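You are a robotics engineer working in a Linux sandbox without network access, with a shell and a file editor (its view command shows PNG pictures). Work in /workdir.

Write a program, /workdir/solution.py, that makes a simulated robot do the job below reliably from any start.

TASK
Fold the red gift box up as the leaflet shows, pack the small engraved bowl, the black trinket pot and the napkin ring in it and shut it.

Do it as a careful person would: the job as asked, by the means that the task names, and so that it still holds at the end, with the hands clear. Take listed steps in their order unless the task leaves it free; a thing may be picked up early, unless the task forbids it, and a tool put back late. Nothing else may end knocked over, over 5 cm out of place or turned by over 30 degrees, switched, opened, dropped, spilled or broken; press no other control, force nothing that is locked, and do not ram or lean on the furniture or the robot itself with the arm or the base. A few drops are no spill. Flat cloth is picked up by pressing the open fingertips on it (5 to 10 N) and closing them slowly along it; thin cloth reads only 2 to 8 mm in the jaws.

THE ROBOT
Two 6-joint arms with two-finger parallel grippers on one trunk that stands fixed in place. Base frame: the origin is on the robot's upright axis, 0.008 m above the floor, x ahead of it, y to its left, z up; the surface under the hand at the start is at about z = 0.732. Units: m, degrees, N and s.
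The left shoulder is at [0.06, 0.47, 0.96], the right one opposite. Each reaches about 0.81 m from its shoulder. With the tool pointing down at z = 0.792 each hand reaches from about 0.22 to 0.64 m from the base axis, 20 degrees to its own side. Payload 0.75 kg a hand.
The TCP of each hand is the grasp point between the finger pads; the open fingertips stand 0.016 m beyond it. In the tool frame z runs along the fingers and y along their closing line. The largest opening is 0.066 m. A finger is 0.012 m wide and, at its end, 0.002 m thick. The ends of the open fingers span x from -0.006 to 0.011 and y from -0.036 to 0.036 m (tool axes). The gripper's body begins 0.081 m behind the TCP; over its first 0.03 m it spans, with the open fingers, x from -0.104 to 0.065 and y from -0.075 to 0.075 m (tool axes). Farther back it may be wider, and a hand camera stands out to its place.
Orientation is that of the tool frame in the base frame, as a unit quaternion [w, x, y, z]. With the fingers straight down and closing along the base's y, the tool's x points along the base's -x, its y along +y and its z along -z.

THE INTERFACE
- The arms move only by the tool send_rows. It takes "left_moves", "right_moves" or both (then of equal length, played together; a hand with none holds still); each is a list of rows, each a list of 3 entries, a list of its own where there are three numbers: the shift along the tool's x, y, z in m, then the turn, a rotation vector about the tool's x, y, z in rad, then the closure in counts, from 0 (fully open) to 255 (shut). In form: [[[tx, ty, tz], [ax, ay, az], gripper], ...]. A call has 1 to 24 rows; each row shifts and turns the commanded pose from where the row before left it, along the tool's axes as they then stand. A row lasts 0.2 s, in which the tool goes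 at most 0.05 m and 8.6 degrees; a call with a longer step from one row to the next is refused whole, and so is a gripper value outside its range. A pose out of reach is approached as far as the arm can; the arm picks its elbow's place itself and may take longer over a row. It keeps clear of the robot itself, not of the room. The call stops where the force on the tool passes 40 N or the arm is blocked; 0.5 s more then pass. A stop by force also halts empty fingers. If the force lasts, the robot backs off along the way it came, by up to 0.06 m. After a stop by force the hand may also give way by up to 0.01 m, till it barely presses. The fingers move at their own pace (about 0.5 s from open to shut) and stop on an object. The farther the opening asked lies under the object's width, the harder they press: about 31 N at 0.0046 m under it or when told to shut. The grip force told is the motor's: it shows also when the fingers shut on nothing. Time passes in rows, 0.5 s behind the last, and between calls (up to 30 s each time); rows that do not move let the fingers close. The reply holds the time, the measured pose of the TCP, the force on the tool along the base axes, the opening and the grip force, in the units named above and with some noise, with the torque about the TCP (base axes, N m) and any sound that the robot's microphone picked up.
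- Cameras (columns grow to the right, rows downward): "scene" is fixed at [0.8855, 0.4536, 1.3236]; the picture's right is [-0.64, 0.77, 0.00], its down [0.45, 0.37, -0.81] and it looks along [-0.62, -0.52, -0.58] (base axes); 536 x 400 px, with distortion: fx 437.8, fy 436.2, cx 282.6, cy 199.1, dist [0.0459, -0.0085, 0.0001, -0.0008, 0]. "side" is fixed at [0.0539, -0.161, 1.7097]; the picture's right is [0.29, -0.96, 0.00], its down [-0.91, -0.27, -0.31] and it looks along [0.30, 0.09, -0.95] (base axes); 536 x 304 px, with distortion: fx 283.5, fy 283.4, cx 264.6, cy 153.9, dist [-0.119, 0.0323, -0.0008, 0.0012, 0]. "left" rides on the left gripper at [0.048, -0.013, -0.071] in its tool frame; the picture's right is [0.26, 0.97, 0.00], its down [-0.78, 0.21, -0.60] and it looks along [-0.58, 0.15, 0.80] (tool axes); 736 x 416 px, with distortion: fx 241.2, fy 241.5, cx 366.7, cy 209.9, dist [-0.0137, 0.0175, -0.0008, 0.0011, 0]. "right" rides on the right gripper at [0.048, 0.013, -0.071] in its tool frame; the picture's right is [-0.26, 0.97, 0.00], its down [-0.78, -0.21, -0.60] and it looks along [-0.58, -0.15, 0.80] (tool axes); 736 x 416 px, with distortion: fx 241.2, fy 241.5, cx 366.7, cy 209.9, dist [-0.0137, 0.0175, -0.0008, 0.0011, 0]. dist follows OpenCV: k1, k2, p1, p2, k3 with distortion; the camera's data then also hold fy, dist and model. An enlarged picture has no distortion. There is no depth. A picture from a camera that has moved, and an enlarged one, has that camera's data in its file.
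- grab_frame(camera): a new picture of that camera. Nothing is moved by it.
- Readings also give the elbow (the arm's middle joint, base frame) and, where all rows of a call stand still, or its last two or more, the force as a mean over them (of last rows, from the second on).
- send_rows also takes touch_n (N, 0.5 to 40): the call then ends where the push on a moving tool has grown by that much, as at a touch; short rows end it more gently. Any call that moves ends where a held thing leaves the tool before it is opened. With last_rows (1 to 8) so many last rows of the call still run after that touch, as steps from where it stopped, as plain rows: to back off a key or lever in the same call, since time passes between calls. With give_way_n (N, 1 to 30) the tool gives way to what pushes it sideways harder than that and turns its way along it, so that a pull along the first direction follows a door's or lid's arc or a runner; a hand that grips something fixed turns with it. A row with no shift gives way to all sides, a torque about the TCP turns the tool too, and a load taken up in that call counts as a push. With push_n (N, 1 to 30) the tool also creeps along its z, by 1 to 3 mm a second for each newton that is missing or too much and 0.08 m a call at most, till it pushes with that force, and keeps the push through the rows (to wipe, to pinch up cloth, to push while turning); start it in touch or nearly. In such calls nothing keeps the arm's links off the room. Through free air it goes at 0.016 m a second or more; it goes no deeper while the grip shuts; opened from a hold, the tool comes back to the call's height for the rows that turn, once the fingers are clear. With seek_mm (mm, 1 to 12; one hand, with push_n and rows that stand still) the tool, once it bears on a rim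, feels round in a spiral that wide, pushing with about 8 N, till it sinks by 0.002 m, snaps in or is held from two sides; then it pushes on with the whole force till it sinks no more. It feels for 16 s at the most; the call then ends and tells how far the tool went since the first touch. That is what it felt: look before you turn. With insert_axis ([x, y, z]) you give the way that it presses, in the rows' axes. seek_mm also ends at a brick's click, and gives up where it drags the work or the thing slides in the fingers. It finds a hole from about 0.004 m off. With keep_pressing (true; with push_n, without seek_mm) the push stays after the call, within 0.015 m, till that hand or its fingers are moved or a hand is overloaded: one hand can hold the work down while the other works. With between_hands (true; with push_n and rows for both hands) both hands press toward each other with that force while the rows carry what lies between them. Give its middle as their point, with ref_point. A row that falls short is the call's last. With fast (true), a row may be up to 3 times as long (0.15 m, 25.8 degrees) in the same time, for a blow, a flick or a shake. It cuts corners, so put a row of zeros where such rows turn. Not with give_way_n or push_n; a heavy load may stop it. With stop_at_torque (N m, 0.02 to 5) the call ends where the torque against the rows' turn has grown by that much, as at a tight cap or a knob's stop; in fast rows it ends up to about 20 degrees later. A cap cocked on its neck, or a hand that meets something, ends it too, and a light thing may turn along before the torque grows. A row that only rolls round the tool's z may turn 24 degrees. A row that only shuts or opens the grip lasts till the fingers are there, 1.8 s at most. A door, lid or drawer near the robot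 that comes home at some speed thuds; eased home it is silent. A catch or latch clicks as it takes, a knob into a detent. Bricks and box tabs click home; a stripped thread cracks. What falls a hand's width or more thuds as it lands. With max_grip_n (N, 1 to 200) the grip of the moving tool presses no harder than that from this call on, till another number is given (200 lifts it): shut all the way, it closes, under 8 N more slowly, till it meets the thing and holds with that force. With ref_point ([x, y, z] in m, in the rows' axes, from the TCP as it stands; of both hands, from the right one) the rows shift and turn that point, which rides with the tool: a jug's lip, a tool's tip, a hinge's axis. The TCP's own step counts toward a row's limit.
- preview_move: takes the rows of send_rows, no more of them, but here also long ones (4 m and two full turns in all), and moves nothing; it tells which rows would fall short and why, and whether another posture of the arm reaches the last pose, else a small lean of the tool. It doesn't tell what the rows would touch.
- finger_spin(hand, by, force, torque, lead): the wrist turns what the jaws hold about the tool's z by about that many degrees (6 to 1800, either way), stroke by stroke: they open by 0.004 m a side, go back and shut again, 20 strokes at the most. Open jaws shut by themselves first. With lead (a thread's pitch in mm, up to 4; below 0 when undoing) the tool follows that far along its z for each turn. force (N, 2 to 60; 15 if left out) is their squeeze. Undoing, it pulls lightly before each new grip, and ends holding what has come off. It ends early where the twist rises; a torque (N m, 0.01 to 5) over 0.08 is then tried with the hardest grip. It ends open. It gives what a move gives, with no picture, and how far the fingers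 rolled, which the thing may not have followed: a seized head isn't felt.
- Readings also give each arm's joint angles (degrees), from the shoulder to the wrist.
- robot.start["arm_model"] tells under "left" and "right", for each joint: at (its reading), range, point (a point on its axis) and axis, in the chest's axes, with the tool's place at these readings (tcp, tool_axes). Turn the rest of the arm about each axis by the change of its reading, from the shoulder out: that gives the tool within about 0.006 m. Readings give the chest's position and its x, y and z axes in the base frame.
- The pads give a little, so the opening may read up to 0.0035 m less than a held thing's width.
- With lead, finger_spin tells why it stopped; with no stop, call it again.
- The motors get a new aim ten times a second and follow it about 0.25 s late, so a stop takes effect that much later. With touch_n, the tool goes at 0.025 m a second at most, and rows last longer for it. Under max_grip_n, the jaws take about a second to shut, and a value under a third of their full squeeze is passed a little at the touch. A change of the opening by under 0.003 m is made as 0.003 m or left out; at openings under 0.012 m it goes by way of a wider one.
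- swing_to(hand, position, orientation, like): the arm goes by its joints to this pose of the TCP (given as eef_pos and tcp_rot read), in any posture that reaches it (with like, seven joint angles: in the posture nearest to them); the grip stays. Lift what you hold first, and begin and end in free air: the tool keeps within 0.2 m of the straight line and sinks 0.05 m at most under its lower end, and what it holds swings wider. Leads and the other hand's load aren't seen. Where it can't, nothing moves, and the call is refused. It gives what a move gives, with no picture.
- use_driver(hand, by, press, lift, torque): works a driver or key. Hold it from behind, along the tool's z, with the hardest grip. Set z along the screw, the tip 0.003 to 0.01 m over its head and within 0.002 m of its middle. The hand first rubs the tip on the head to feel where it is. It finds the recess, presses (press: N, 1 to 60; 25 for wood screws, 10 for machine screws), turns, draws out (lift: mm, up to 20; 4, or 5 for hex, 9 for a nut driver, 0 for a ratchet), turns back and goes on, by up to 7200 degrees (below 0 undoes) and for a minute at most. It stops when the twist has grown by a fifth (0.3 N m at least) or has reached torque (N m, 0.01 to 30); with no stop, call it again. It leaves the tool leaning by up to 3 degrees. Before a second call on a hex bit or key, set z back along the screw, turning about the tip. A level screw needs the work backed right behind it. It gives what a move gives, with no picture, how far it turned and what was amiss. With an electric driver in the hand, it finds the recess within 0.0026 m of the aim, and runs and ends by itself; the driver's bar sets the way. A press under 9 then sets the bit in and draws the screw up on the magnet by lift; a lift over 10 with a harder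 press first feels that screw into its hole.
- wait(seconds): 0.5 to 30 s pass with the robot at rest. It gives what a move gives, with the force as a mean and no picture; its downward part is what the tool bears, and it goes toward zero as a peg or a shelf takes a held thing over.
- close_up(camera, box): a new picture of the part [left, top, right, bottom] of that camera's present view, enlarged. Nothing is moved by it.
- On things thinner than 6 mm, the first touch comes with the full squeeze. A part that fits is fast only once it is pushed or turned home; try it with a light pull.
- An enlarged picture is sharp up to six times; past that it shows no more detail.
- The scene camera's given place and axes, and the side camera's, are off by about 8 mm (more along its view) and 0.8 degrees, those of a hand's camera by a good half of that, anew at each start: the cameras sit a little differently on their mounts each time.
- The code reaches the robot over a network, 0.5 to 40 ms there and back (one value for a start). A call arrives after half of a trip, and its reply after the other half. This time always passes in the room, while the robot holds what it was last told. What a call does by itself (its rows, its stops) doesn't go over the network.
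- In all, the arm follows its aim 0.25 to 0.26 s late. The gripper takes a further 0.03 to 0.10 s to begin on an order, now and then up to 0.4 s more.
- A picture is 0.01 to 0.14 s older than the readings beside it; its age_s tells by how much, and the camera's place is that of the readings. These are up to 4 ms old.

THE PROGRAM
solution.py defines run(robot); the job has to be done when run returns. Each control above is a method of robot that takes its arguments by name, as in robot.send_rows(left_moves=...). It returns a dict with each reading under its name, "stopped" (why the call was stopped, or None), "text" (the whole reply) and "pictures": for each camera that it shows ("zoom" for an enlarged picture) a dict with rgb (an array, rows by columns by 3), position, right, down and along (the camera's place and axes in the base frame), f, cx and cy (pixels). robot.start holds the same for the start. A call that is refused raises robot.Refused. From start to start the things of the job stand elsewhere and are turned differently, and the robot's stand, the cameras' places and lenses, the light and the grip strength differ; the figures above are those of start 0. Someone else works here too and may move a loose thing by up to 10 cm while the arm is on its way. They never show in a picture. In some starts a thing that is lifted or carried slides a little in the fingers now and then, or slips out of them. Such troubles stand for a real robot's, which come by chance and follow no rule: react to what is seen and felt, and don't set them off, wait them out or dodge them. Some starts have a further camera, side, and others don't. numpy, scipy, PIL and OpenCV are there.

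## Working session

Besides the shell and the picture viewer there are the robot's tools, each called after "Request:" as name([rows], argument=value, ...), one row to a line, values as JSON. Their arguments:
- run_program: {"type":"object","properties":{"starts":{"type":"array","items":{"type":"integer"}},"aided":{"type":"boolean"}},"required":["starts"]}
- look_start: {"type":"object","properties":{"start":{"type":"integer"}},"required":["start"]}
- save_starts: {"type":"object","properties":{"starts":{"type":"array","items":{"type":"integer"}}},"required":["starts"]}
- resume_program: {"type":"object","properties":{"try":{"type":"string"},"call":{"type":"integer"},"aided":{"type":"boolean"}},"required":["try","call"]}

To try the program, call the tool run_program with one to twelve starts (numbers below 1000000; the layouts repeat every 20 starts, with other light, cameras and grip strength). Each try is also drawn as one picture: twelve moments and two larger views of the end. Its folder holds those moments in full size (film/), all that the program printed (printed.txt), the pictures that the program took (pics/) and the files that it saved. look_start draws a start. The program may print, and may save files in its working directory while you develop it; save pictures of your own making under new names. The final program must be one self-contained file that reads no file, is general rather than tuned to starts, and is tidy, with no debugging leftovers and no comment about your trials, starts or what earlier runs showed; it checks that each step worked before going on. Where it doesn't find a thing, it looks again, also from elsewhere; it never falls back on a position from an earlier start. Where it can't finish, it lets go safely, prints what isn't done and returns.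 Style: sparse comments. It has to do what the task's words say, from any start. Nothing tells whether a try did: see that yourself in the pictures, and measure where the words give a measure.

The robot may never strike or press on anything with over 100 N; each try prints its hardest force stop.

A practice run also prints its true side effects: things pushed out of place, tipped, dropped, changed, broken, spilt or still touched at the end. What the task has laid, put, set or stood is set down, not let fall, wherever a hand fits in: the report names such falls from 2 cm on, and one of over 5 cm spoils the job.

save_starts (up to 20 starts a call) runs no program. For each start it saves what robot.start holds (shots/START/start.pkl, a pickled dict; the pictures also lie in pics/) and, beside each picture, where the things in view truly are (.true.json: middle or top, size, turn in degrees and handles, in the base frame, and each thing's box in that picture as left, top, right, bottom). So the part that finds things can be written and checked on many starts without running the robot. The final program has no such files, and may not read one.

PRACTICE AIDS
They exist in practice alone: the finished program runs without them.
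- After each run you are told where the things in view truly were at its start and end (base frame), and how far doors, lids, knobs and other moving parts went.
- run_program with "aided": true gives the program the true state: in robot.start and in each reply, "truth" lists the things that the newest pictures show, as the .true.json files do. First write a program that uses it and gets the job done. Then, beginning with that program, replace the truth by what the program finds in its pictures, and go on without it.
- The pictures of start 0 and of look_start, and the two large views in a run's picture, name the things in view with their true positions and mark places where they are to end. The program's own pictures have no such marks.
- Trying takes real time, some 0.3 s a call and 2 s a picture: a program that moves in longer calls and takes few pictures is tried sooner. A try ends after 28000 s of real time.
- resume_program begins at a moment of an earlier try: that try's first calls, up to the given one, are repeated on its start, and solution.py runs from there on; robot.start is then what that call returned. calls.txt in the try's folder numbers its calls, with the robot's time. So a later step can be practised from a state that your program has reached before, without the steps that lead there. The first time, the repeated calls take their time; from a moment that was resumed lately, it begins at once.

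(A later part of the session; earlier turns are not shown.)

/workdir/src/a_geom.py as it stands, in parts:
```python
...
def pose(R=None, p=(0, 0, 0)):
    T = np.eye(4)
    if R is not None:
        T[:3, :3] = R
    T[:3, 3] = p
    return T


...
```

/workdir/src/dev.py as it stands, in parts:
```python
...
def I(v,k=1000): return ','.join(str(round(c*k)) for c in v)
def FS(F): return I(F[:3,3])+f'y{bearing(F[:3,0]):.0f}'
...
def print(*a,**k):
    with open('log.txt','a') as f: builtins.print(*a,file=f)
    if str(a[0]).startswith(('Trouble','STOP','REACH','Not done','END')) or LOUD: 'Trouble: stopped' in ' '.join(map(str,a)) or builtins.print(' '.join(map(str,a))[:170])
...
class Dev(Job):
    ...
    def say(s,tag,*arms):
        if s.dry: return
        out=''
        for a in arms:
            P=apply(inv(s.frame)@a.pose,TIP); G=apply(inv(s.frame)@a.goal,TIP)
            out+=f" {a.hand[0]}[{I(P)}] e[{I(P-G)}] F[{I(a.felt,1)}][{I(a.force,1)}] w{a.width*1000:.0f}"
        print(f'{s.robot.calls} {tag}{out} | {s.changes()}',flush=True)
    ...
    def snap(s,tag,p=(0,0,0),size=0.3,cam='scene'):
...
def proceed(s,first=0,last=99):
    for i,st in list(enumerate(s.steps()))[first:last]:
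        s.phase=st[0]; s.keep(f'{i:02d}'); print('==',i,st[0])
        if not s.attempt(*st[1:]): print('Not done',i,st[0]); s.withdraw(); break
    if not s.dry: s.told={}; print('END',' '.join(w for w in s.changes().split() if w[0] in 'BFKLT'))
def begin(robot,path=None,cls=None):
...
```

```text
truly, at the end (base frame, m): red gift box middle [0.378, -0.116, 0.737], turned 0.0 degrees; small engraved bowl middle [0.388, -0.147, 0.751], turned 1.0 degrees; red gift box inside top [0.378, -0.114, 0.739], turned 0.0 degrees; black trinket pot middle [0.43, -0.092, 0.75], turned -64.0 degrees; napkin ring middle [0.327, -0.087, 0.752], turned -38.0 degrees; red gift box wall top middle [0.378, -0.199, 0.79], turned to 92.7 degrees (shut 90.0, open 0.0); red gift box left front ear middle [0.311, -0.199, 0.764], turned to 89.6 degrees (shut 90.0, open 0.0); red gift box front wall middle [0.378, -0.203, 0.764], turned to 89.5 degrees (shut 90.0, open 0.0); red gift box inner wall middle [0.378, -0.196, 0.764], turned to 86.5 degrees (shut 90.0, open 0.0); red gift box lid flap middle [0.378, -0.191, 0.762], turned to 86.0 degrees (shut 90.0, open 0.0); red gift box right front ear middle [0.446, -0.199, 0.764], turned to 89.6 degrees (shut 90.0, open 0.0); red gift box left side middle [0.282, -0.116, 0.764], turned to 89.6 degrees (shut 90.0, open 0.0); red gift box left lid wing middle [0.288, -0.112, 0.766], turned to 93.4 degrees (shut 90.0, open 0.0); red gift box lid middle [0.379, -0.109, 0.787], turned to 93.9 degrees (shut 90.0, open 0.0); red gift box right lid wing middle [0.469, -0.112, 0.766], turned to 95.2 degrees (shut 90.0, open 0.0); red gift box right side middle [0.475, -0.116, 0.764], turned to 89.6 degrees (shut 90.0, open 0.0)
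truly, parts that move: red gift box left side turns from 90 (shut) to 0 (open) degrees: 0 at the start, 0 to 145.9 on the way, 89.6 at the end; red gift box back wall turns from 90 (shut) to 0 (open) degrees: -0 at the start, -0.3 to 90.5 on the way, 88.4 at the end; red gift box front wall turns from 90 (shut) to 0 (open) degrees: -0 at the start, -0 to 90.5 on the way, 89.5 at the end; red gift box left back ear turns from 90 (shut) to 0 (open) degrees: 0 at the start, -26.7 to 147.5 on the way, 89.5 at the end; red gift box left front ear turns from 90 (shut) to 0 (open) degrees: -0 at the start, -26.8 to 147.3 on the way, 89.6 at the end; red gift box inner wall turns from 90 (shut) to 0 (open) degrees: -0 at the start, -0 to 106.7 on the way, 86.5 at the end; red gift box wall top turns from 90 (shut) to 0 (open) degrees: -0 at the start, -0.3 to 100.8 on the way, 92.7 at the end; red gift box right side turns from 90 (shut) to 0 (open) degrees: 0 at the start, 0 to 147 on the way, 89.6 at the end
Trouble: a thing isn't where it was

start 506: the program ran to its end; ended at 1437 s after 708 calls; force stops 0; side effects: none; picture: runs/107_start506/film.png
truly, at the start (base frame, m): red gift box middle [0.381, 0.123, 0.739], turned -1.0 degrees; small engraved bowl middle [0.375, -0.149, 0.75], turned -117.0 degrees; red gift box inside top [0.381, 0.125, 0.741], turned -1.0 degrees; black trinket pot middle [0.471, -0.169, 0.749], turned 127.0 degrees; napkin ring middle [0.579, -0.065, 0.75], turned -116.0 degrees; red gift box inner wall middle [0.379, -0.049, 0.739], turned to -0.0 degrees (shut 90.0, open 0.0); red gift box wall top middle [0.379, -0.02, 0.739], turned to -0.0 degrees (shut 90.0, open 0.0); red gift box left side middle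 [0.257, 0.125, 0.739], turned to 0.0 degrees (shut 90.0, open 0.0); red gift box left front ear middle [0.256, 0.012, 0.739], turned to -0.0 degrees (shut 90.0, open 0.0); red gift box front wall middle [0.379, 0.01, 0.739], turned to -0.0 degrees (shut 90.0, open 0.0); red gift box left back ear middle [0.259, 0.237, 0.739], turned to 0.0 degrees (shut 90.0, open 0.0); red gift box right front ear middle [0.502, 0.01, 0.739], turned to -0.0 degrees (shut 90.0, open 0.0); red gift box back wall middle [0.382, 0.237, 0.739], turned to -0.0 degrees (shut 90.0, open 0.0); red gift box right side middle [0.504, 0.122, 0.739], turned to 0.0 degrees (shut 90.0, open 0.0); red gift box left lid wing middle [0.271, 0.349, 0.739], turned to 0.0 degrees (shut 90.0, open 0.0); red gift box right back ear middle [0.505, 0.235, 0.739], turned to 0.0 degrees (shut 90.0, open 0.0)
truly, at the end (base frame, m): red gift box middle [0.381, -0.101, 0.739], turned 1.0 degrees; small engraved bowl middle [0.381, -0.131, 0.753], turned 156.0 degrees; red gift box inside top [0.381, -0.099, 0.741], turned 1.0 degrees; black trinket pot middle [0.336, -0.075, 0.752], turned 82.0 degrees; napkin ring middle [0.433, -0.076, 0.753], turned -115.0 degrees; red gift box wall top middle [0.382, -0.185, 0.792], turned to 93.2 degrees (shut 90.0, open 0.0); red gift box left front ear middle [0.315, -0.185, 0.766], turned to 89.6 degrees (shut 90.0, open 0.0); red gift box front wall middle [0.382, -0.188, 0.766], turned to 89.5 degrees (shut 90.0, open 0.0); red gift box inner wall middle [0.382, -0.181, 0.766], turned to 86.0 degrees (shut 90.0, open 0.0); red gift box lid flap middle [0.382, -0.176, 0.763], turned to 85.2 degrees (shut 90.0, open 0.0); red gift box right front ear middle [0.449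, -0.184, 0.766], turned to 89.6 degrees (shut 90.0, open 0.0); red gift box left side middle [0.285, -0.102, 0.766], turned to 89.7 degrees (shut 90.0, open 0.0); red gift box lid middle [0.381, -0.094, 0.789], turned to 94.5 degrees (shut 90.0, open 0.0); red gift box left lid wing middle [0.291, -0.097, 0.768], turned to 93.4 degrees (shut 90.0, open 0.0); red gift box right lid wing middle [0.471, -0.096, 0.768], turned to 97.0 degrees (shut 90.0, open 0.0); red gift box right side middle [0.478, -0.1, 0.766], turned to 89.7 degrees (shut 90.0, open 0.0)
truly, parts that move: red gift box inner wall turns from 90 (shut) to 0 (open) degrees: -0 at the start, -0 to 106.2 on the way, 86 at the end; red gift box wall top turns from 90 (shut) to 0 (open) degrees: -0 at the start, -0 to 102.7 on the way, 93.2 at the end; red gift box left side turns from 90 (shut) to 0 (open) degrees: 0 at the start, 0 to 146.8 on the way, 89.7 at the end; red gift box left front ear turns from 90 (shut) to 0 (open) degrees: -0 at the start, -27.9 to 146.4 on the way, 89.6 at the end; red gift box front wall turns from 90 (shut) to 0 (open) degrees: -0 at the start, -0 to 90.5 on the way, 89.5 at the end; red gift box left back ear turns from 90 (shut) to 0 (open) degrees: 0 at the start, -27.9 to 148.6 on the way, 89.5 at the end; red gift box right front ear turns from 90 (shut) to 0 (open) degrees: -0 at the start, -27.9 to 151.2 on the way, 89.6 at the end; red gift box back wall turns from 90 (shut) to 0 (open) degrees: -0 at the start, -0.8 to 90.5 on the way, 87.8 at the end

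start 507: the program ran to its end; ended at 1449 s after 693 calls; force stops 0; side effects: none; picture: runs/107_start507/film.png
truly, at the start (base frame, m): red gift box middle [0.428, 0.134, 0.751], turned 0.0 degrees; small engraved bowl middle [0.379, -0.136, 0.761], turned -74.0 degrees; red gift box inside top [0.428, 0.136, 0.752], turned 0.0 degrees; black trinket pot middle [0.472, -0.155, 0.761], turned -124.0 degrees; napkin ring middle [0.607, -0.096, 0.761], turned -65.0 degrees; red gift box left side middle [0.305, 0.133, 0.751], turned to 0.0 degrees (shut 90.0, open 0.0); red gift box left back ear middle [0.304, 0.246, 0.751], turned to 0.0 degrees (shut 90.0, open 0.0); red gift box inner wall middle [0.429, -0.038, 0.751], turned to -0.0 degrees (shut 90.0, open 0.0); red gift box left front ear middle [0.306, 0.021, 0.751], turned to -0.0 degrees (shut 90.0, open 0.0); red gift box wall top middle [0.429, -0.009, 0.751], turned to -0.0 degrees (shut 90.0, open 0.0); red gift box back wall middle [0.427, 0.247, 0.751], turned to -0.0 degrees (shut 90.0, open 0.0); red gift box front wall middle [0.429, 0.021, 0.751], turned to -0.0 degrees (shut 90.0, open 0.0); red gift box left lid wing middle [0.314, 0.358, 0.751], turned to 0.0 degrees (shut 90.0, open 0.0); red gift box lid middle [0.426, 0.355, 0.751], turned to 0.0 degrees (shut 90.0, open 0.0); red gift box right side middle [0.551, 0.135, 0.751], turned to 0.0 degrees (shut 90.0, open 0.0); red gift box right back ear middle [0.55, 0.248, 0.751], turned to 0.0 degrees (shut 90.0, open 0.0)
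truly, at the end (base frame, m): red gift box middle [0.391, -0.095, 0.751], turned 0.0 degrees; small engraved bowl middle [0.396, -0.128, 0.764], turned 10.0 degrees; red gift box inside top [0.391, -0.093, 0.752], turned 0.0 degrees; black trinket pot middle [0.344, -0.07, 0.764], turned -169.0 degrees; napkin ring middle [0.44, -0.07, 0.764], turned -42.0 degrees; red gift box wall top middle [0.392, -0.178, 0.804], turned to 93.0 degrees (shut 90.0, open 0.0); red gift box left front ear middle [0.325, -0.178, 0.777], turned to 89.6 degrees (shut 90.0, open 0.0); red gift box front wall middle [0.392, -0.181, 0.777], turned to 89.5 degrees (shut 90.0, open 0.0); red gift box inner wall middle [0.392, -0.174, 0.777], turned to 86.2 degrees (shut 90.0, open 0.0); red gift box lid flap middle [0.392, -0.17, 0.775], turned to 85.2 degrees (shut 90.0, open 0.0); red gift box right front ear middle [0.459, -0.178, 0.777], turned to 89.6 degrees (shut 90.0, open 0.0); red gift box left side middle [0.295, -0.095, 0.777], turned to 90.0 degrees (shut 90.0, open 0.0); red gift box left lid wing middle [0.301, -0.091, 0.78], turned to 93.2 degrees (shut 90.0, open 0.0); red gift box lid middle [0.391, -0.088, 0.8], turned to 94.5 degrees (shut 90.0, open 0.0); red gift box right lid wing middle [0.482, -0.09, 0.78], turned to 94.9 degrees (shut 90.0, open 0.0); red gift box right side middle [0.488, -0.094, 0.777], turned to 89.7 degrees (shut 90.0, open 0.0)
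truly, parts that move: red gift box left side turns from 90 (shut) to 0 (open) degrees: 0 at the start, 0 to 146.9 on the way, 90 at the end; red gift box left back ear turns from 90 (shut) to 0 (open) degrees: 0 at the start, -27.9 to 148.3 on the way, 89.5 at the end; red gift box inner wall turns from 90 (shut) to 0 (open) degrees: -0 at the start, -0 to 99.4 on the way, 86.2 at the end; red gift box left front ear turns from 90 (shut) to 0 (open) degrees: -0 at the start, -27.9 to 145.1 on the way, 89.6 at the end; red gift box wall top turns from 90 (shut) to 0 (open) degrees: -0 at the start, -1.8 to 98.2 on the way, 93 at the end; red gift box back wall turns from 90 (shut) to 0 (open) degrees: -0 at the start, -4.2 to 90.5 on the way, 87.8 at the end; red gift box front wall turns from 90 (shut) to 0 (open) degrees: -0 at the start, -0 to 90.6 on the way, 89.5 at the end; red gift box left lid wing turns from 90 (shut) to 0 (open) degrees: 0 at the start, 0 to 160.6 on the way, 93.2 at the end

start 508: the program ran to its end; ended at 1751 s after 857 calls; force stops 0; side effects: none; picture: runs/107_start508/film.png
truly, at the start (base frame, m): red gift box middle [0.409, 0.106, 0.747], turned 15.0 degrees; small engraved bowl middle [0.288, -0.184, 0.757], turned -111.0 degrees; red gift box inside top [0.409, 0.108, 0.748], turned 15.0 degrees; black trinket pot middle [0.497, -0.21, 0.756], turned 119.0 degrees; napkin ring middle [0.376, -0.235, 0.758], turned -27.0 degrees; red gift box left side middle [0.29, 0.075, 0.747], turned to 0.0 degrees (shut 90.0, open 0.0); red gift box left back ear middle [0.262, 0.184, 0.747], turned to 0.0 degrees (shut 90.0, open 0.0); red gift box back wall middle [0.381, 0.216, 0.747], turned to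 -0.0 degrees (shut 90.0, open 0.0); red gift box left front ear middle [0.319, -0.034, 0.747], turned to -0.0 degrees (shut 90.0, open 0.0); red gift box front wall middle [0.438, -0.003, 0.747], turned to -0.0 degrees (shut 90.0, open 0.0); red gift box inner wall middle [0.453, -0.061, 0.747], turned to -0.0 degrees (shut 90.0, open 0.0); red gift box wall top middle [0.445, -0.032, 0.747], turned to -0.0 degrees (shut 90.0, open 0.0); red gift box right side middle [0.529, 0.137, 0.747], turned to 0.0 degrees (shut 90.0, open 0.0); red gift box right back ear middle [0.5, 0.246, 0.747], turned to 0.0 degrees (shut 90.0, open 0.0); red gift box right front ear middle [0.557, 0.028, 0.747], turned to -0.0 degrees (shut 90.0, open 0.0); red gift box left lid wing middle [0.244, 0.295, 0.747], turned to 0.0 degrees (shut 90.0, open 0.0)
truly, at the end (base frame, m): red gift box middle [0.382, -0.1, 0.747], turned -1.0 degrees; small engraved bowl middle [0.372, -0.13, 0.76], turned 134.0 degrees; red gift box inside top [0.383, -0.099, 0.748], turned -1.0 degrees; black trinket pot middle [0.329, -0.078, 0.759], turned 118.0 degrees; napkin ring middle [0.426, -0.082, 0.761], turned -42.0 degrees; red gift box wall top middle [0.38, -0.184, 0.8], turned to 93.0 degrees (shut 90.0, open 0.0); red gift box left front ear middle [0.314, -0.182, 0.773], turned to 89.6 degrees (shut 90.0, open 0.0); red gift box front wall middle [0.38, -0.187, 0.773], turned to 89.5 degrees (shut 90.0, open 0.0); red gift box inner wall middle [0.381, -0.18, 0.773], turned to 86.2 degrees (shut 90.0, open 0.0); red gift box lid flap middle [0.381, -0.175, 0.771], turned to 85.2 degrees (shut 90.0, open 0.0); red gift box right front ear middle [0.447, -0.185, 0.773], turned to 89.6 degrees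 (shut 90.0, open 0.0); red gift box left side middle [0.286, -0.098, 0.773], turned to 90.6 degrees (shut 90.0, open 0.0); red gift box left lid wing middle [0.292, -0.094, 0.776], turned to 93.5 degrees (shut 90.0, open 0.0); red gift box lid middle [0.383, -0.093, 0.796], turned to 94.5 degrees (shut 90.0, open 0.0); red gift box right lid wing middle [0.473, -0.098, 0.776], turned to 94.7 degrees (shut 90.0, open 0.0); red gift box right side middle [0.478, -0.103, 0.773], turned to 91.3 degrees (shut 90.0, open 0.0)
truly, parts that move: red gift box left side turns from 90 (shut) to 0 (open) degrees: 0 at the start, 0 to 146.8 on the way, 90.6 at the end; red gift box left back ear turns from 90 (shut) to 0 (open) degrees: 0 at the start, -27.9 to 147.1 on the way, 89.5 at the end; red gift box back wall turns from 90 (shut) to 0 (open) degrees: -0 at the start, -0.8 to 90.5 on the way, 87.8 at the end; red gift box left front ear turns from 90 (shut) to 0 (open) degrees: -0 at the start, -27.9 to 146.7 on the way, 89.6 at the end; red gift box front wall turns from 90 (shut) to 0 (open) degrees: -0 at the start, -0 to 90.5 on the way, 89.5 at the end; red gift box inner wall turns from 90 (shut) to 0 (open) degrees: -0 at the start, -0 to 104.2 on the way, 86.2 at the end; red gift box wall top turns from 90 (shut) to 0 (open) degrees: -0 at the start, -0 to 102.8 on the way, 93 at the end; red gift box right side turns from 90 (shut) to 0 (open) degrees: 0 at the start, 0 to 146.7 on the way, 91.3 at the end
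Trouble: the box isn't where it was
Trouble: the box isn't where it was

start 509: the program ran to its end; ended at 1440 s after 677 calls; force stops 0; side effects: none; picture: runs/107_start509/film.png
truly, at the start (base frame, m): red gift box middle [0.425, 0.116, 0.738], turned -10.0 degrees; small engraved bowl middle [0.384, -0.183, 0.749], turned 156.0 degrees; red gift box inside top [0.425, 0.117, 0.74], turned -10.0 degrees; black trinket pot middle [0.457, -0.283, 0.749], turned -170.0 degrees; napkin ring middle [0.514, -0.188, 0.749], turned -57.0 degrees; red gift box left side middle [0.304, 0.138, 0.738], turned to 0.0 degrees (shut 90.0, open 0.0); red gift box left front ear middle [0.284, 0.027, 0.738], turned to -0.0 degrees (shut 90.0, open 0.0); red gift box left back ear middle [0.324, 0.248, 0.738], turned to 0.0 degrees (shut 90.0, open 0.0); red gift box front wall middle [0.405, 0.004, 0.738], turned to -0.0 degrees (shut 90.0, open 0.0); red gift box back wall middle [0.445, 0.227, 0.738], turned to -0.0 degrees (shut 90.0, open 0.0); red gift box wall top middle [0.399, -0.025, 0.738], turned to -0.0 degrees (shut 90.0, open 0.0); red gift box inner wall middle [0.394, -0.054, 0.738], turned to -0.0 degrees (shut 90.0, open 0.0); red gift box right side middle [0.546, 0.093, 0.738], turned to 0.0 degrees (shut 90.0, open 0.0); red gift box right front ear middle [0.526, -0.017, 0.738], turned to -0.0 degrees (shut 90.0, open 0.0); red gift box left lid wing middle [0.355, 0.357, 0.738], turned to 0.0 degrees (shut 90.0, open 0.0); red gift box right back ear middle [0.566, 0.204, 0.738], turned to 0.0 degrees (shut 90.0, open 0.0)
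truly, at the end (base frame, m): red gift box middle [0.389, -0.111, 0.738], turned -1.0 degrees; small engraved bowl middle [0.394, -0.136, 0.752], turned 60.0 degrees; red gift box inside top [0.389, -0.109, 0.74], turned -1.0 degrees; black trinket pot middle [0.343, -0.077, 0.752], turned 146.0 degrees; napkin ring middle [0.446, -0.081, 0.752], turned 109.0 degrees; red gift box wall top middle [0.387, -0.194, 0.791], turned to 94.7 degrees (shut 90.0, open 0.0); red gift box left front ear middle [0.32, -0.193, 0.765], turned to 89.6 degrees (shut 90.0, open 0.0); red gift box front wall middle [0.387, -0.198, 0.765], turned to 89.5 degrees (shut 90.0, open 0.0); red gift box inner wall middle [0.387, -0.191, 0.765], turned to 84.5 degrees (shut 90.0, open 0.0); red gift box lid flap middle [0.387, -0.186, 0.763], turned to 85.2 degrees (shut 90.0, open 0.0); red gift box right front ear middle [0.454, -0.195, 0.765], turned to 89.6 degrees (shut 90.0, open 0.0); red gift box left side middle [0.292, -0.109, 0.765], turned to 89.8 degrees (shut 90.0, open 0.0); red gift box left lid wing middle [0.297, -0.105, 0.767], turned to 90.3 degrees (shut 90.0, open 0.0); red gift box lid middle [0.389, -0.104, 0.788], turned to 94.6 degrees (shut 90.0, open 0.0); red gift box right lid wing middle [0.48, -0.108, 0.767], turned to 90.8 degrees (shut 90.0, open 0.0); red gift box right side middle [0.485, -0.113, 0.765], turned to 89.8 degrees (shut 90.0, open 0.0)
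truly, parts that move: red gift box left side turns from 90 (shut) to 0 (open) degrees: 0 at the start, 0 to 145.2 on the way, 89.8 at the end; red gift box left front ear turns from 90 (shut) to 0 (open) degrees: -0 at the start, -24.8 to 145.3 on the way, 89.6 at the end; red gift box left back ear turns from 90 (shut) to 0 (open) degrees: 0 at the start, -24.8 to 152 on the way, 89.5 at the end; red gift box front wall turns from 90 (shut) to 0 (open) degrees: -0 at the start, -0 to 90.7 on the way, 89.5 at the end; red gift box back wall turns from 90 (shut) to 0 (open) degrees: -0 at the start, -0.4 to 90.5 on the way, 87.7 at the end; red gift box wall top turns from 90 (shut) to 0 (open) degrees: -0 at the start, -0 to 109 on the way, 94.7 at the end; red gift box inner wall turns from 90 (shut) to 0 (open) degrees: -0 at the start, -0 to 109.7 on the way, 84.5 at the end; red gift box right side turns from 90 (shut) to 0 (open) degrees: 0 at the start, 0 to 144.8 on the way, 89.8 at the end
```

View /workdir/runs/107_start508/film.png

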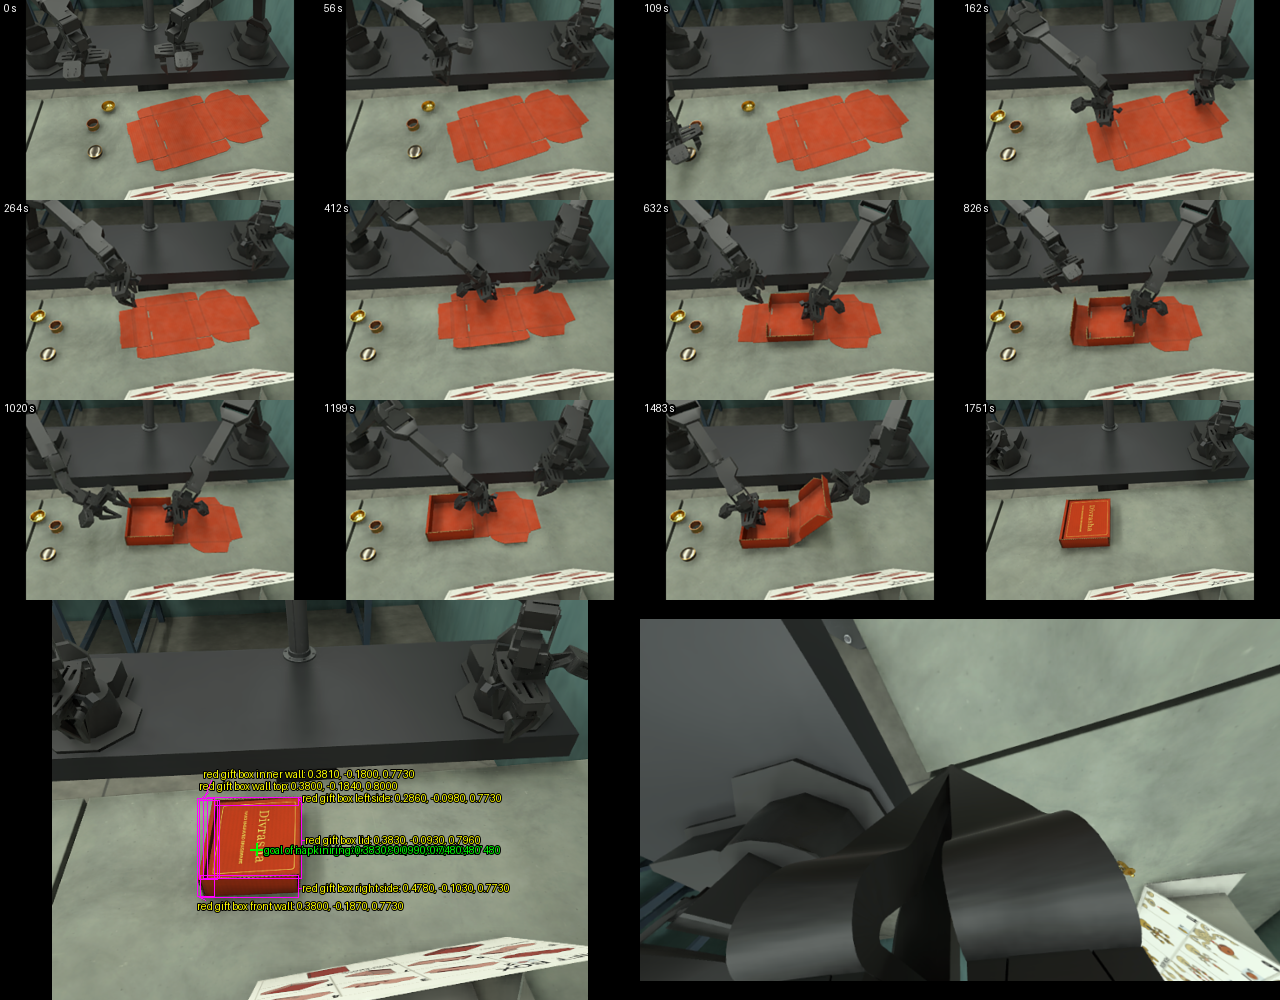

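```bash
cd /workdir; ls runs/107_start501 runs/107_start501/film; ls runs/107_start501/pics | wc -l; grep -v "send_rows$\|grab_frame$\|wait$" runs/107_start501/calls.txt | head -20;  grep -v "send_rows$\|grab_frame$\|wait$" runs/107_start508/calls.txt | head -20; cat src/g_eyes.py src/h_items.py
```

```text
runs/107_start501:
calls.txt
film
film.png
pics
printed.txt
solution.py

runs/107_start501/film:
00_0s.png
01_39s.png
02_102s.png
03_152s.png
04_222s.png
05_349s.png
06_483s.png
07_763s.png
08_892s.png
09_1043s.png
10_1292s.png
11_1453s.png
348
1 1.5 s swing_to
2 3.4 s swing_to
405 815.2 s swing_to
409 823.2 s swing_to
1 1.7 s swing_to
2 3.1 s swing_to
from f_find import *  # BUILD-DROP


def lattice(xs, ys, zs, step=10):
    axes = [np.linspace(a, b, 2 + int((b - a) / step)) for a, b in (xs, ys, zs)]
    return np.stack(np.meshgrid(*axes), -1).reshape(-1, 3) / 1000


HAND_BODY = np.vstack([lattice((-28, 28), (-77, 77), (-98, -66), 20), lattice((38, 65), (-23, 23), (-90, -62), 20),
                       lattice((-110, -60), (-23, 23), (-135, -85), 20)])
FINGER_BODY = np.vstack([lattice((-2.5 - 0.34 * d, 7.5 + 0.2 * d), (0, 2 + 0.445 * d), (16 - back, 16 - back))
                         for back in range(0, 81, 6) for d in [min(back, 45)]])
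NOMINAL_TABLE = 0.74

# Views of the table: fingertip x, y and height, lean toward x and y, and the way that the camera looks.
WIDE_VIEWS = {"left": [(0.27, 0.38, 0.23, 0, 0, 0), (0.27, 0.22, 0.23, 22, 0, 0), (0.29, 0.1, 0.23, 0, 8, 0),
                       (0.33, 0.12, 0.19, 0, 15, 90), (0.34, 0.38, 0.2, 0, 0, -80)],
              "right": [(0.28, -0.28, 0.23, 10, 0, 0), (0.42, -0.25, 0.23, 0, 0, 0), (0.36, -0.06, 0.23, 0, -10, 0),
                        (0.33, 0.02, 0.17, 0, -25, -90), (0.27, -0.02, 0.21, 15, -20, 20),
                        (0.33, -0.08, 0.2, 0, -5, 90)]}


def hand_points(T, opening):
    finger = FINGER_BODY + opening / 2 * Y
    return apply(T, np.vstack([HAND_BODY, finger, finger * [1, -1, 1]]))


class Eyes(Mover):
    """Free moves and what is known of the room. `frame` and `angles` say where the box lies and how it is folded."""

    def __init__(self, robot):
        super().__init__(robot)
        self.frame = pose(None, NOMINAL_TABLE * Z)
        self.angles = dict.fromkeys(FOLDS, 0.0)
        self.doubts = {}

    @property
    def table(self):
        return self.frame[2, 3] - CARD / 2

    @property
    def tallest(self):
        return carried(panel_poses(np.eye(4), self.angles))[:, 2].max()

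    def route(self, arm, T, opening=None, clear=0.09, speed=0.045):
        """Steps that rise to `clear` above the table, cross over, and come down on T."""
        def raised(P):
            return shifted(P, Z * max(0.0, self.table + clear - lowest(P, max(arm.opening, opening or 0))))

        a, b = raised(arm.goal), raised(T)
        first, last = arm.joints(a)[0], arm.posture(b)
        if last is None:
            raise Failed(f"the {arm.hand} arm can't reach {np.round(T[:3, 3], 3)}")
        count = math.ceil(max(gap(a, b)[0] / 0.04, np.abs(last - first).max() / 6, 1))
        steps = [Step(a, speed=0.03, force=np.zeros(3))]
        for s in np.arange(1, count + 1) / count:
            R = arm.chain.fk(first + s * (last - first) + arm.offsets)[:3, :3]
            wrist = (1 - s) * apply(a, -WRIST * Z) + s * apply(b, -WRIST * Z)
            steps.append(Step(raised(pose(R, wrist + WRIST * R[:, 2])), opening, speed=speed))
        return steps + [Step(T, speed=0.02), Step()]

    def travel(self, arm, T, opening=None, clear=0.09):
        self.go(arm, *self.route(arm, T, opening, clear))

    def park(self, arm):
        home = tool([0.3, 0.36 * arm.side, self.table + 0.22], -Z, -arm.side * X)
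        if gap(arm.goal, home)[0] > 0.02:
            self.travel(arm, home, clear=max(0.15, arm.side * (self.tallest + 0.03)))
        if arm.adrift:
            self.swing(arm, home)

    def view(self, arm, x, y, height, lean_x, lean_y, heading):
        """A picture from this place; the hand leans back toward its shoulder where it has to."""
        tip = np.array([x, y, self.table + height])
        T = tool(tip, leaning(lean_x, lean_y), turn(Z, heading) @ Y)
        hinge = unit(np.cross(Z, arm.shoulder - tip))
        T = next((P for lean in range(0, 60, 3) if arm.stretch(P := about(tip, hinge, lean) @ T) < REACH), T)
        self.go(arm, *self.route(arm, T, OPEN, min(height - 0.015, 0.14)), Step())
        if arm.adrift:
            self.swing(arm, T)
        return self.shot(arm)

    def views(self, plan):
        shots = []
        for hand, places in plan.items():
            self.park(self.other(self.arms[hand]))
            shots += [self.view(self.arms[hand], *place) for place in places]
        return shots

    def survey(self):
        """Find the blank, the leaflet and the table's edge, and calibrate the arms roughly on the blank."""
        for arm in self.arms.values():
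            self.swing(arm, tool([0.3, 0.33 * arm.side, NOMINAL_TABLE + 0.23], -Z, Y - arm.side * X))
        shots = self.views(WIDE_VIEWS)
        for arm in self.arms.values():
            arm.seen_mount = fit_fingers([shot for shot in shots if shot.arm is arm])
            arm.mount = arm.nominal_mount @ twist(arm.seen_mount[0])
        frame, filled = find_box(shots, NOMINAL_TABLE, self.angles)
        frame, errors = calibrate(shots, frame)
        if filled < 0.25 or np.median(errors) > 1:
            for arm in self.arms.values():
                arm.offsets = np.zeros(6)
            raise Failed("the flat box wasn't found")
        self.frame = frame
        self.edge = find_line(shots, np.arange(0.17, 0.36, 0.002), np.arange(-0.7, 0.7, 0.002), self.table, 0.7, 15)
        self.leaflet = find_line(shots, np.arange(0.42, 0.8, 0.002), np.arange(-0.2, 0.6, 0.002), self.table,
                                 2 * LEAFLET_HALF, 35)
        return True

    def refine(self):
        """Calibrate closely, around the blank at the place of work."""
        x, y, _ = self.frame[:3, 3]
        plan = {hand: [(min(x - 0.03, 0.36), y + arm.side * out, height, -lean / 2, arm.side * lean, arm.side * heading)
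                       for heading, lean, out, height in ((-90, 18, 0.16, 0.19), (-30, 13, 0.06, 0.19), (20, 13, 0.1, 0.15),
                                                          (90, 15, 0.02, 0.15), (90, 28, 0.1, 0.11), (70, 0, 0.12, 0.12))]
                for hand, arm in self.arms.items()}
        self.frame, errors = calibrate(self.views(plan), self.frame)
        return np.median(errors) < 1

    def leaflet_gap(self, points):
        x, y, z = apply(inv(self.leaflet), points).T
        return np.maximum(z * math.tan(math.radians(LEAFLET_LEAN)) - x, np.abs(y) - LEAFLET_HALF).min()

    def room(self, points):
        """How far these points keep from the leaflet and the robot's plate."""
        return min(self.leaflet_gap(points), (points - PLATE).max(1).min())

    def look(self, arm, y, height=0.15):
        """A picture from straight above the box's middle line at `y`."""
        x, y, _ = apply(self.frame, y * Y)
        return self.view(arm, np.clip(x, 0.28, 0.4), y + 0.02 * arm.side, height, 0, 17 * arm.side, 90 * arm.side)

    def see(self, shots, *folded):
        """Update the box's place from these pictures, and measure the flaps that were just folded."""
        lid = {name: self.doubts.get(name, 0.01) for name in ("back", "lid")}
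        frame, angles, _ = track(shots, self.frame, self.angles, lid, (30, 20, 12, 7, 4), ~riding_on(folded))
        for name in folded:
            angles = (search_wall if name == "front" else search_flap)(shots, frame, angles, name)
            self.doubts[name] = 3
        frame, angles, found = track(shots, frame, angles, self.doubts, (6, 4, 3, 2))
        if found < 0.4:
            raise Lost("the box isn't where it was")
        self.frame, self.angles = frame, angles

    def search(self):
        """Find the box anew, wherever it has got to."""
        shots = self.views({hand: places[:3] for hand, places in WIDE_VIEWS.items()})
        self.frame, _ = find_box(shots, self.frame[2, 3], self.angles)
        self.see(shots)
from g_eyes import *  # BUILD-DROP


# The fingertip's x and y for the views of the part of the table where the things lie.
ITEM_VIEWS = ((0.28, -0.42), (0.28, -0.3), (0.28, -0.18), (0.28, -0.05), (0.36, -0.12), (0.36, -0.24), (0.36, -0.38))


class Porter(Eyes):
    """Finds the three things and carries them with the right hand. `items` holds the middles of their rims."""

    items, taken_at = (), None

    def find_items(self, count):
        for heading in (0, 35, 70):
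            self.table_shots = self.views({"right": [(x, y, 0.23, 10, 0, heading) for x, y in ITEM_VIEWS]})
            rims = find_rims(self.table_shots, np.arange(0.17, 0.72, 0.002), np.arange(-0.58, 0.2, 0.002),
                             self.table + RIM_HEIGHT, 0.45, 0.5)
            self.items = [centre for _, centre, _ in rims
                          if self.leaflet_gap([centre]) > 0 and np.abs(apply(inv(self.frame), centre)).max() > 0.09][:count]
            if len(self.items) == count:
                return self.items.sort(key=lambda centre: centre[1])
        raise Failed("not all three things were found")

    def rim_near(self, shot, centre, span, sizes=RIM_RADII):
        xs, ys = (np.arange(v - span - 0.035, v + span + 0.035, 0.001) for v in centre[:2])
        rims = [(np.linalg.norm(c - centre), c, radius) for _, c, radius in find_rims([shot], xs, ys, centre[2], sizes=sizes)]
        distance, centre, radius = min(rims, key=lambda rim: rim[0], default=(np.inf, None, None))
        if distance > span:
            raise Failed("a thing isn't where it was")
        return centre, radius

    def comfort(self, T, opening, others):
        """How well a pose of the right hand keeps from everything around and within its reach."""
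        arm, points = self.right, hand_points(T, opening)
        gaps = [self.room(points) - 0.01, REACH + 0.01 - arm.stretch(T), self.card.query(points, 1, 0, 2, 0.02)[0].min()]
        gaps += [np.maximum(np.linalg.norm((points - c)[:, :2], axis=1) - 0.03, points[:, 2] - c[2]).min() for c in others]
        return sum(min(0.0, gap - 0.012) for gap in gaps)

    def best_pose(self, choices, opening, others):
        """Of (cost, pose) pairs, the most comfortable pose that the arm can take."""
        poses = panel_poses(self.frame, self.angles)
        walls = np.vstack([apply(poses[k], FACES[k]) for k in NAMES])
        self.card = cKDTree(np.vstack([walls[walls[:, 2] > self.table + 0.008], np.zeros(3)]))
        for _, T in sorted(choices, key=lambda choice: choice[0] - self.comfort(choice[1], opening, others)):
            q = self.right.posture(T)
            if q is not None and abs(q[5]) < 150:
                return T
        raise Failed("a thing is out of reach")

    def pick(self, centre):
        """Take a thing, the bowl by its wall; gives the hand's pose from the thing's foot, and the opening that frees it."""
        arm, others = self.right, [c for c in self.items if c is not centre]
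        out = unit((centre - arm.shoulder) * [1, 1, 0])
        shot = self.view(arm, *(centre - 0.01 * out)[:2], 0.1, 0, 0, bearing(out))
        centre, radius = self.rim_near(shot, centre, 0.03)
        ring = np.array([[centre + s * radius * turn(Z, a) @ X for a in range(0, 360, 15)] for s in (0.55, 0.7)])
        colour = shot.lookup(shot.rgb, ring)[0]
        bowl = radius > 0.023 and np.median(colour[..., 2] / (colour[..., 0] + 1)) < 0.52
        choices = []
        for angle in range(0, 360, 15):
            way = turn(Z, angle) @ X
            for lean in (22, 30, 38) if bowl else (0, 10, 18, 26, 34, 42):
                along = turn(np.cross(Z, way), lean) @ -Z
                tip = centre + radius * way + 0.012 * along if bowl else centre - 0.006 * Z - 0.01 * along / along[2]
                for jaw in np.outer([1, -1], way if bowl else np.cross(Z, way)):
                    T = tool(tip, along, jaw)
                    choices.append((lean / 10000 + 0.001 * T[:3, 0] @ out, T))
        opening = 0.024 if bowl else OPEN
        grasp = self.best_pose(choices, opening, others)
        self.go(arm, *self.route(arm, grasp @ pose(None, -0.05 * Z), opening, 0.07), Step())
        self.rim_near(self.shot(arm), centre, 0.01, (radius - 0.003, radius + 0.003))
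        self.go(arm, Step(grasp, speed=0.01), Step())
        self.grip(arm, 0.0)
        if (arm.width > 0.012) if bowl else (arm.width < 0.03):
            raise Failed("the fingers missed a thing")
        return shifted(arm.pose, RIM_HEIGHT * Z - centre), min(OPEN, arm.width + 0.016)

    def put(self, held, opening, foot, others):
        """Carry a thing slowly and low, rising only for other things and the box's front wall, and set it down."""
        arm = self.right
        T = self.best_pose([(abs(angle) / 1e5, pose(turn(Z, angle), foot) @ held) for angle in range(-180, 180, 15)],
                           opening, others)
        way = np.linspace((arm.goal @ inv(held))[:2, 3], foot[:2], 30)
        crowded = any(np.linalg.norm(way - other[:2], axis=1).min() < 0.085 for other in others)
        clear, beyond = lowest(held, 0.0) + (0.035 if crowded else 0.016), foot[1] - self.frame[1, 3] + 0.16
        self.taken_at = arm.goal
        self.go(arm, Step(shifted(arm.goal, 0.016 * Z), speed=0.007), carrying=True)
        if beyond > 0:
            self.go(arm, *self.route(arm, shifted(T, [0, -beyond, 0.025]), None, clear, 0.02), carrying=True)
            clear = lowest(held, 0.0) + 0.068
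        self.go(arm, *self.route(arm, shifted(T, 0.012 * Z), None, clear, 0.02), Step(T, speed=0.004), Step(force=-2 * Z),
                Step(), carrying=True)
        self.taken_at = None
        self.go(arm, Step(arm.pose, force=np.zeros(3)))
        self.grip(arm, opening)
        self.go(arm, Step(arm.goal @ pose(None, -0.03 * Z), speed=0.008))

    def put_back(self):
        """Take a thing that is still held back to where it stood."""
        T, self.taken_at = self.taken_at, None
        if T is not None and "left the tool" not in (self.reply["stopped"] or ""):
            self.go(self.right, *self.route(self.right, T, clear=0.08), carrying=True)
            self.grip(self.right, min(OPEN, self.right.width + 0.016))

    def parking_place(self, centre, others):
        """A spot of bare table beyond the reach of the folding."""
        points = grid(np.arange(0.24, 0.62, 0.002), np.arange(-0.52, -0.26, 0.002), self.table)
        busy = cv2.blur(np.abs(contours(self.table_shots, points, 0.1)) ** 2, (35, 35))
        x, y, _ = np.moveaxis(points, 2, 0)
        cost = 5 * busy + np.abs(y + 0.37) + 0.1 * np.abs(x - centre[0]) + (x < 0.33) + (x > 0.55) + (y > -0.335) + (y < -0.47)
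        for other in others:
            cost += np.linalg.norm((points - other)[..., :2], axis=2) < 0.095
        return points[peak(-cost)]

    def clear_table(self):
        """Set the things that lie where the folding is done to one side."""
        self.find_items(3)
        in_the_way = [i for i, centre in enumerate(self.items) if centre[1] > -0.315]
        for i in in_the_way:
            others = self.items[:i] + self.items[i + 1:]
            foot = self.parking_place(self.items[i], others)
            self.put(*self.pick(self.items[i]), foot, others)
            self.items[i] = foot + RIM_HEIGHT * Z
        return not in_the_way
```

```bash
cd /workdir && ls runs/107_start508/pics | grep png | sed 's/.png//' | paste -sd' ' | cut -c1-2500; echo; grep grab_frame runs/107_start508/calls.txt | awk '{print $1":"int($2)}' | paste -sd' '; cat tools/mont.py
```

```text
000_left 000_right 000_scene 000_side 006_left 009_left 011_left 014_left 018_left 024_right 026_right 028_right 031_right 033_right 036_right 039_right 041_right 043_right 046_right 048_right 050_right 053_right 055_right 058_right 069_right 071_right 082_right 085_right 097_right 099_right 101_right 103_right 106_right 108_right 110_right 114_right 116_left 126_right 128_left 133_left 135_left 137_left 141_right 143_right 145_right 147_right 150_left 159_right 161_left 166_left 168_left 170_left 174_right 176_right 178_right 181_right 183_left 192_right 194_left 203_right 205_left 214_right 216_left 221_left 223_left 225_left 227_left 229_left 232_left 236_right 238_right 240_right 243_right 245_right 247_right 249_right 251_left 253_left 256_left 272_left 277_left 285_left 288_right 290_left 297_right 299_left 301_left 304_left 319_left 323_left 331_left 334_right 336_left 343_right 345_left 349_left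 360_left 363_right 365_left 369_right 381_right 384_right 386_right 388_right 390_left 396_right 398_left 405_right 407_left 411_right 413_right 430_right 432_right 440_right 442_right 454_right 456_right 467_right 470_right 522_left 525_right 527_right 529_right 531_right 533_right 535_left 541_right 543_left 548_right 550_right 561_right 563_right 612_left 615_right 617_right 619_right 621_left 625_left 632_left 635_right 637_left 643_right 645_left 647_left 650_left 664_left 668_left 675_left 678_right 680_left 686_right 688_left 690_left 693_left 707_left 711_left 718_left 721_right 723_left 725_left 728_left 744_left 748_left 756_left 759_right 761_left 767_right 770_left 776_left 778_left 792_left 794_left 809_left 811_left 816_right 818_right 820_right 822_right 824_right 826_right 828_right 830_right 832_right 834_right 836_right 849_right 851_right 854_right 856_right 868_right 870_right 873_right 875_right 887_right 889_right 894_left 896_left 918_left 920_left

5:8 7:11 9:13 11:17 14:26 18:38 20:40 22:42 24:47 26:52 28:56 30:64 32:66 34:68 36:71 38:73 40:75 42:77 44:80 46:82 55:96 57:98 66:112 68:115 78:133 80:135 82:137 84:140 86:142 88:144 90:146 93:152 95:155 103:172 105:175 109:184 111:187 113:189 116:198 118:201 120:203 122:208 124:211 132:227 134:230 138:239 140:242 142:244 145:253 147:256 149:258 151:263 153:266 161:281 163:284 171:299 173:302 181:318 183:321 187:331 189:335 191:338 193:342 195:345 197:348 201:357 203:361 205:364 207:368 209:370 211:373 213:377 215:380 217:382 220:386 235:410 239:416 246:441 249:446 251:447 257:460 259:463 261:465 264:470 278:494 282:500 289:525 292:530 294:531 300:540 302:543 306:549 316:584 319:588 321:590 325:596 335:631 338:635 340:640 342:645 344:648 350:656 352:659 358:666 360:669 364:675 366:680 382:708 384:713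 391:740 393:745 404:779 406:785 417:820 419:826 469:923 472:930 474:935 476:941 478:946 480:951 482:953 488:961 490:963 494:969 496:974 507:1010 509:1015 556:1106 559:1113 561:1118 563:1124 565:1125 569:1131 575:1149 578:1153 580:1155 586:1165 588:1168 590:1171 593:1176 606:1198 610:1204 617:1228 620:1233 622:1235 628:1244 630:1247 632:1250 635:1256 648:1277 652:1283 659:1307 662:1312 664:1315 666:1317 669:1322 684:1351 688:1356 696:1385 699:1390 701:1392 707:1400 709:1403 715:1418 717:1421 731:1461 733:1464 747:1517 749:1519 754:1529 756:1531 758:1536 760:1539 762:1541 764:1543 766:1545 768:1547 770:1550 772:1552 774:1554 786:1579 788:1580 791:1587 793:1589 805:1613 807:1615 810:1621 812:1624 823:1646 825:1648 830:1661 832:1663 853:1742 855:1744
import sys,glob,cv2,numpy as np
d=sorted(glob.glob('/workdir/runs/*'))[-1] if len(sys.argv)<2 or sys.argv[1]=='-' else glob.glob('/workdir/runs/'+sys.argv[1]+'*')[0]
fs=sorted(glob.glob(d+'/s[0-9]*.jpg'))
if len(sys.argv)>2 and sys.argv[2]!='-': fs=[fs[i] for i in eval('np.r_['+sys.argv[2]+']') if i<len(fs)]
cols=int(sys.argv[3]) if len(sys.argv)>3 else 3
W=int(sys.argv[4]) if len(sys.argv)>4 else 480
H=max(int(W*cv2.imread(f).shape[0]/cv2.imread(f).shape[1]) for f in fs); ims=[]
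for f in fs:
    im=cv2.imread(f); k=min(W/im.shape[1],H/im.shape[0]); im=cv2.resize(im,None,fx=k,fy=k,interpolation=cv2.INTER_AREA)[:H,:W]
    ims.append(cv2.copyMakeBorder(im,0,H-im.shape[0],0,W-im.shape[1],0))
ims+=[ims[0]*0]*(-len(ims)%cols)
cv2.imwrite('/tmp/a.png',np.vstack([np.hstack(ims[i:i+cols]) for i in range(0,len(ims),cols)])); print(d,len(fs))
```

```bash
cd /workdir && cat > tools/pm.py <<'E'
import sys,glob,cv2,numpy as np
d=glob.glob('/workdir/runs/'+sys.argv[1]+'*')[0]
cols=int(sys.argv[2]); W=int(sys.argv[3]); ims=[]
for n in sys.argv[4:]:
    f=glob.glob(f'{d}/pics/{int(n):03d}_*.png')[0]; im=cv2.imread(f); im=cv2.resize(im,(W,W*416//736),interpolation=cv2.INTER_AREA)
    cv2.putText(im,f.split('/')[-1][:-4],(4,16),0,.5,(0,255,255),1); ims.append(im)
ims+=[ims[0]*0]*(-len(ims)%cols)
cv2.imwrite('/tmp/a.png',np.vstack([np.hstack(ims[i:i+cols]) for i in range(0,len(ims),cols)]))
E
python3 tools/pm.py 107_start508 4 368 114 116 126 128 147 150 159 161 181 183 192 194 203 205 214 216
```

```text
(no output)
```

View /tmp/a.png

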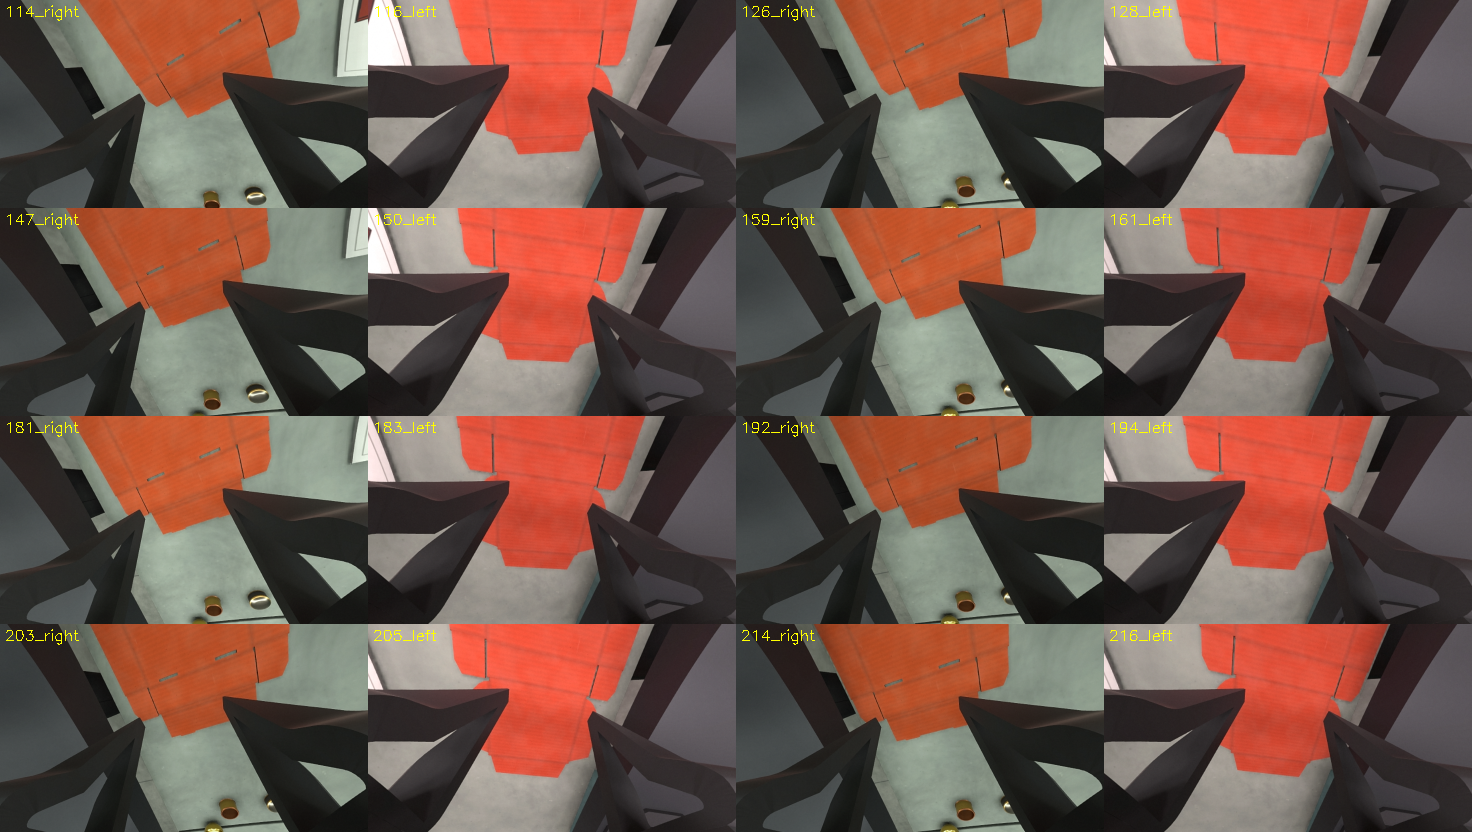

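```bash
cd /workdir && cat > src/x.py <<'E'
from dev import *  # BUILD-DROP
class D(Dev):
    def land(s,arm,*a):
        super().land(arm,*a); s.say(f'landed {I(arm.press,1)} lean {I(arm.pose[:3,2],57)}',arm)
    def shove(s,t,*a):
        print('shove',FS(s.frame),'->',FS(t)); super().shove(t,*a)
    def let_go(s,*arms):
        s.snap('end'); s.say('pre let go',*arms); super().let_go(*arms)
def run(robot): proceed(begin(robot,None,D),0,3)
E
./bb
```

```text
(no output)
```

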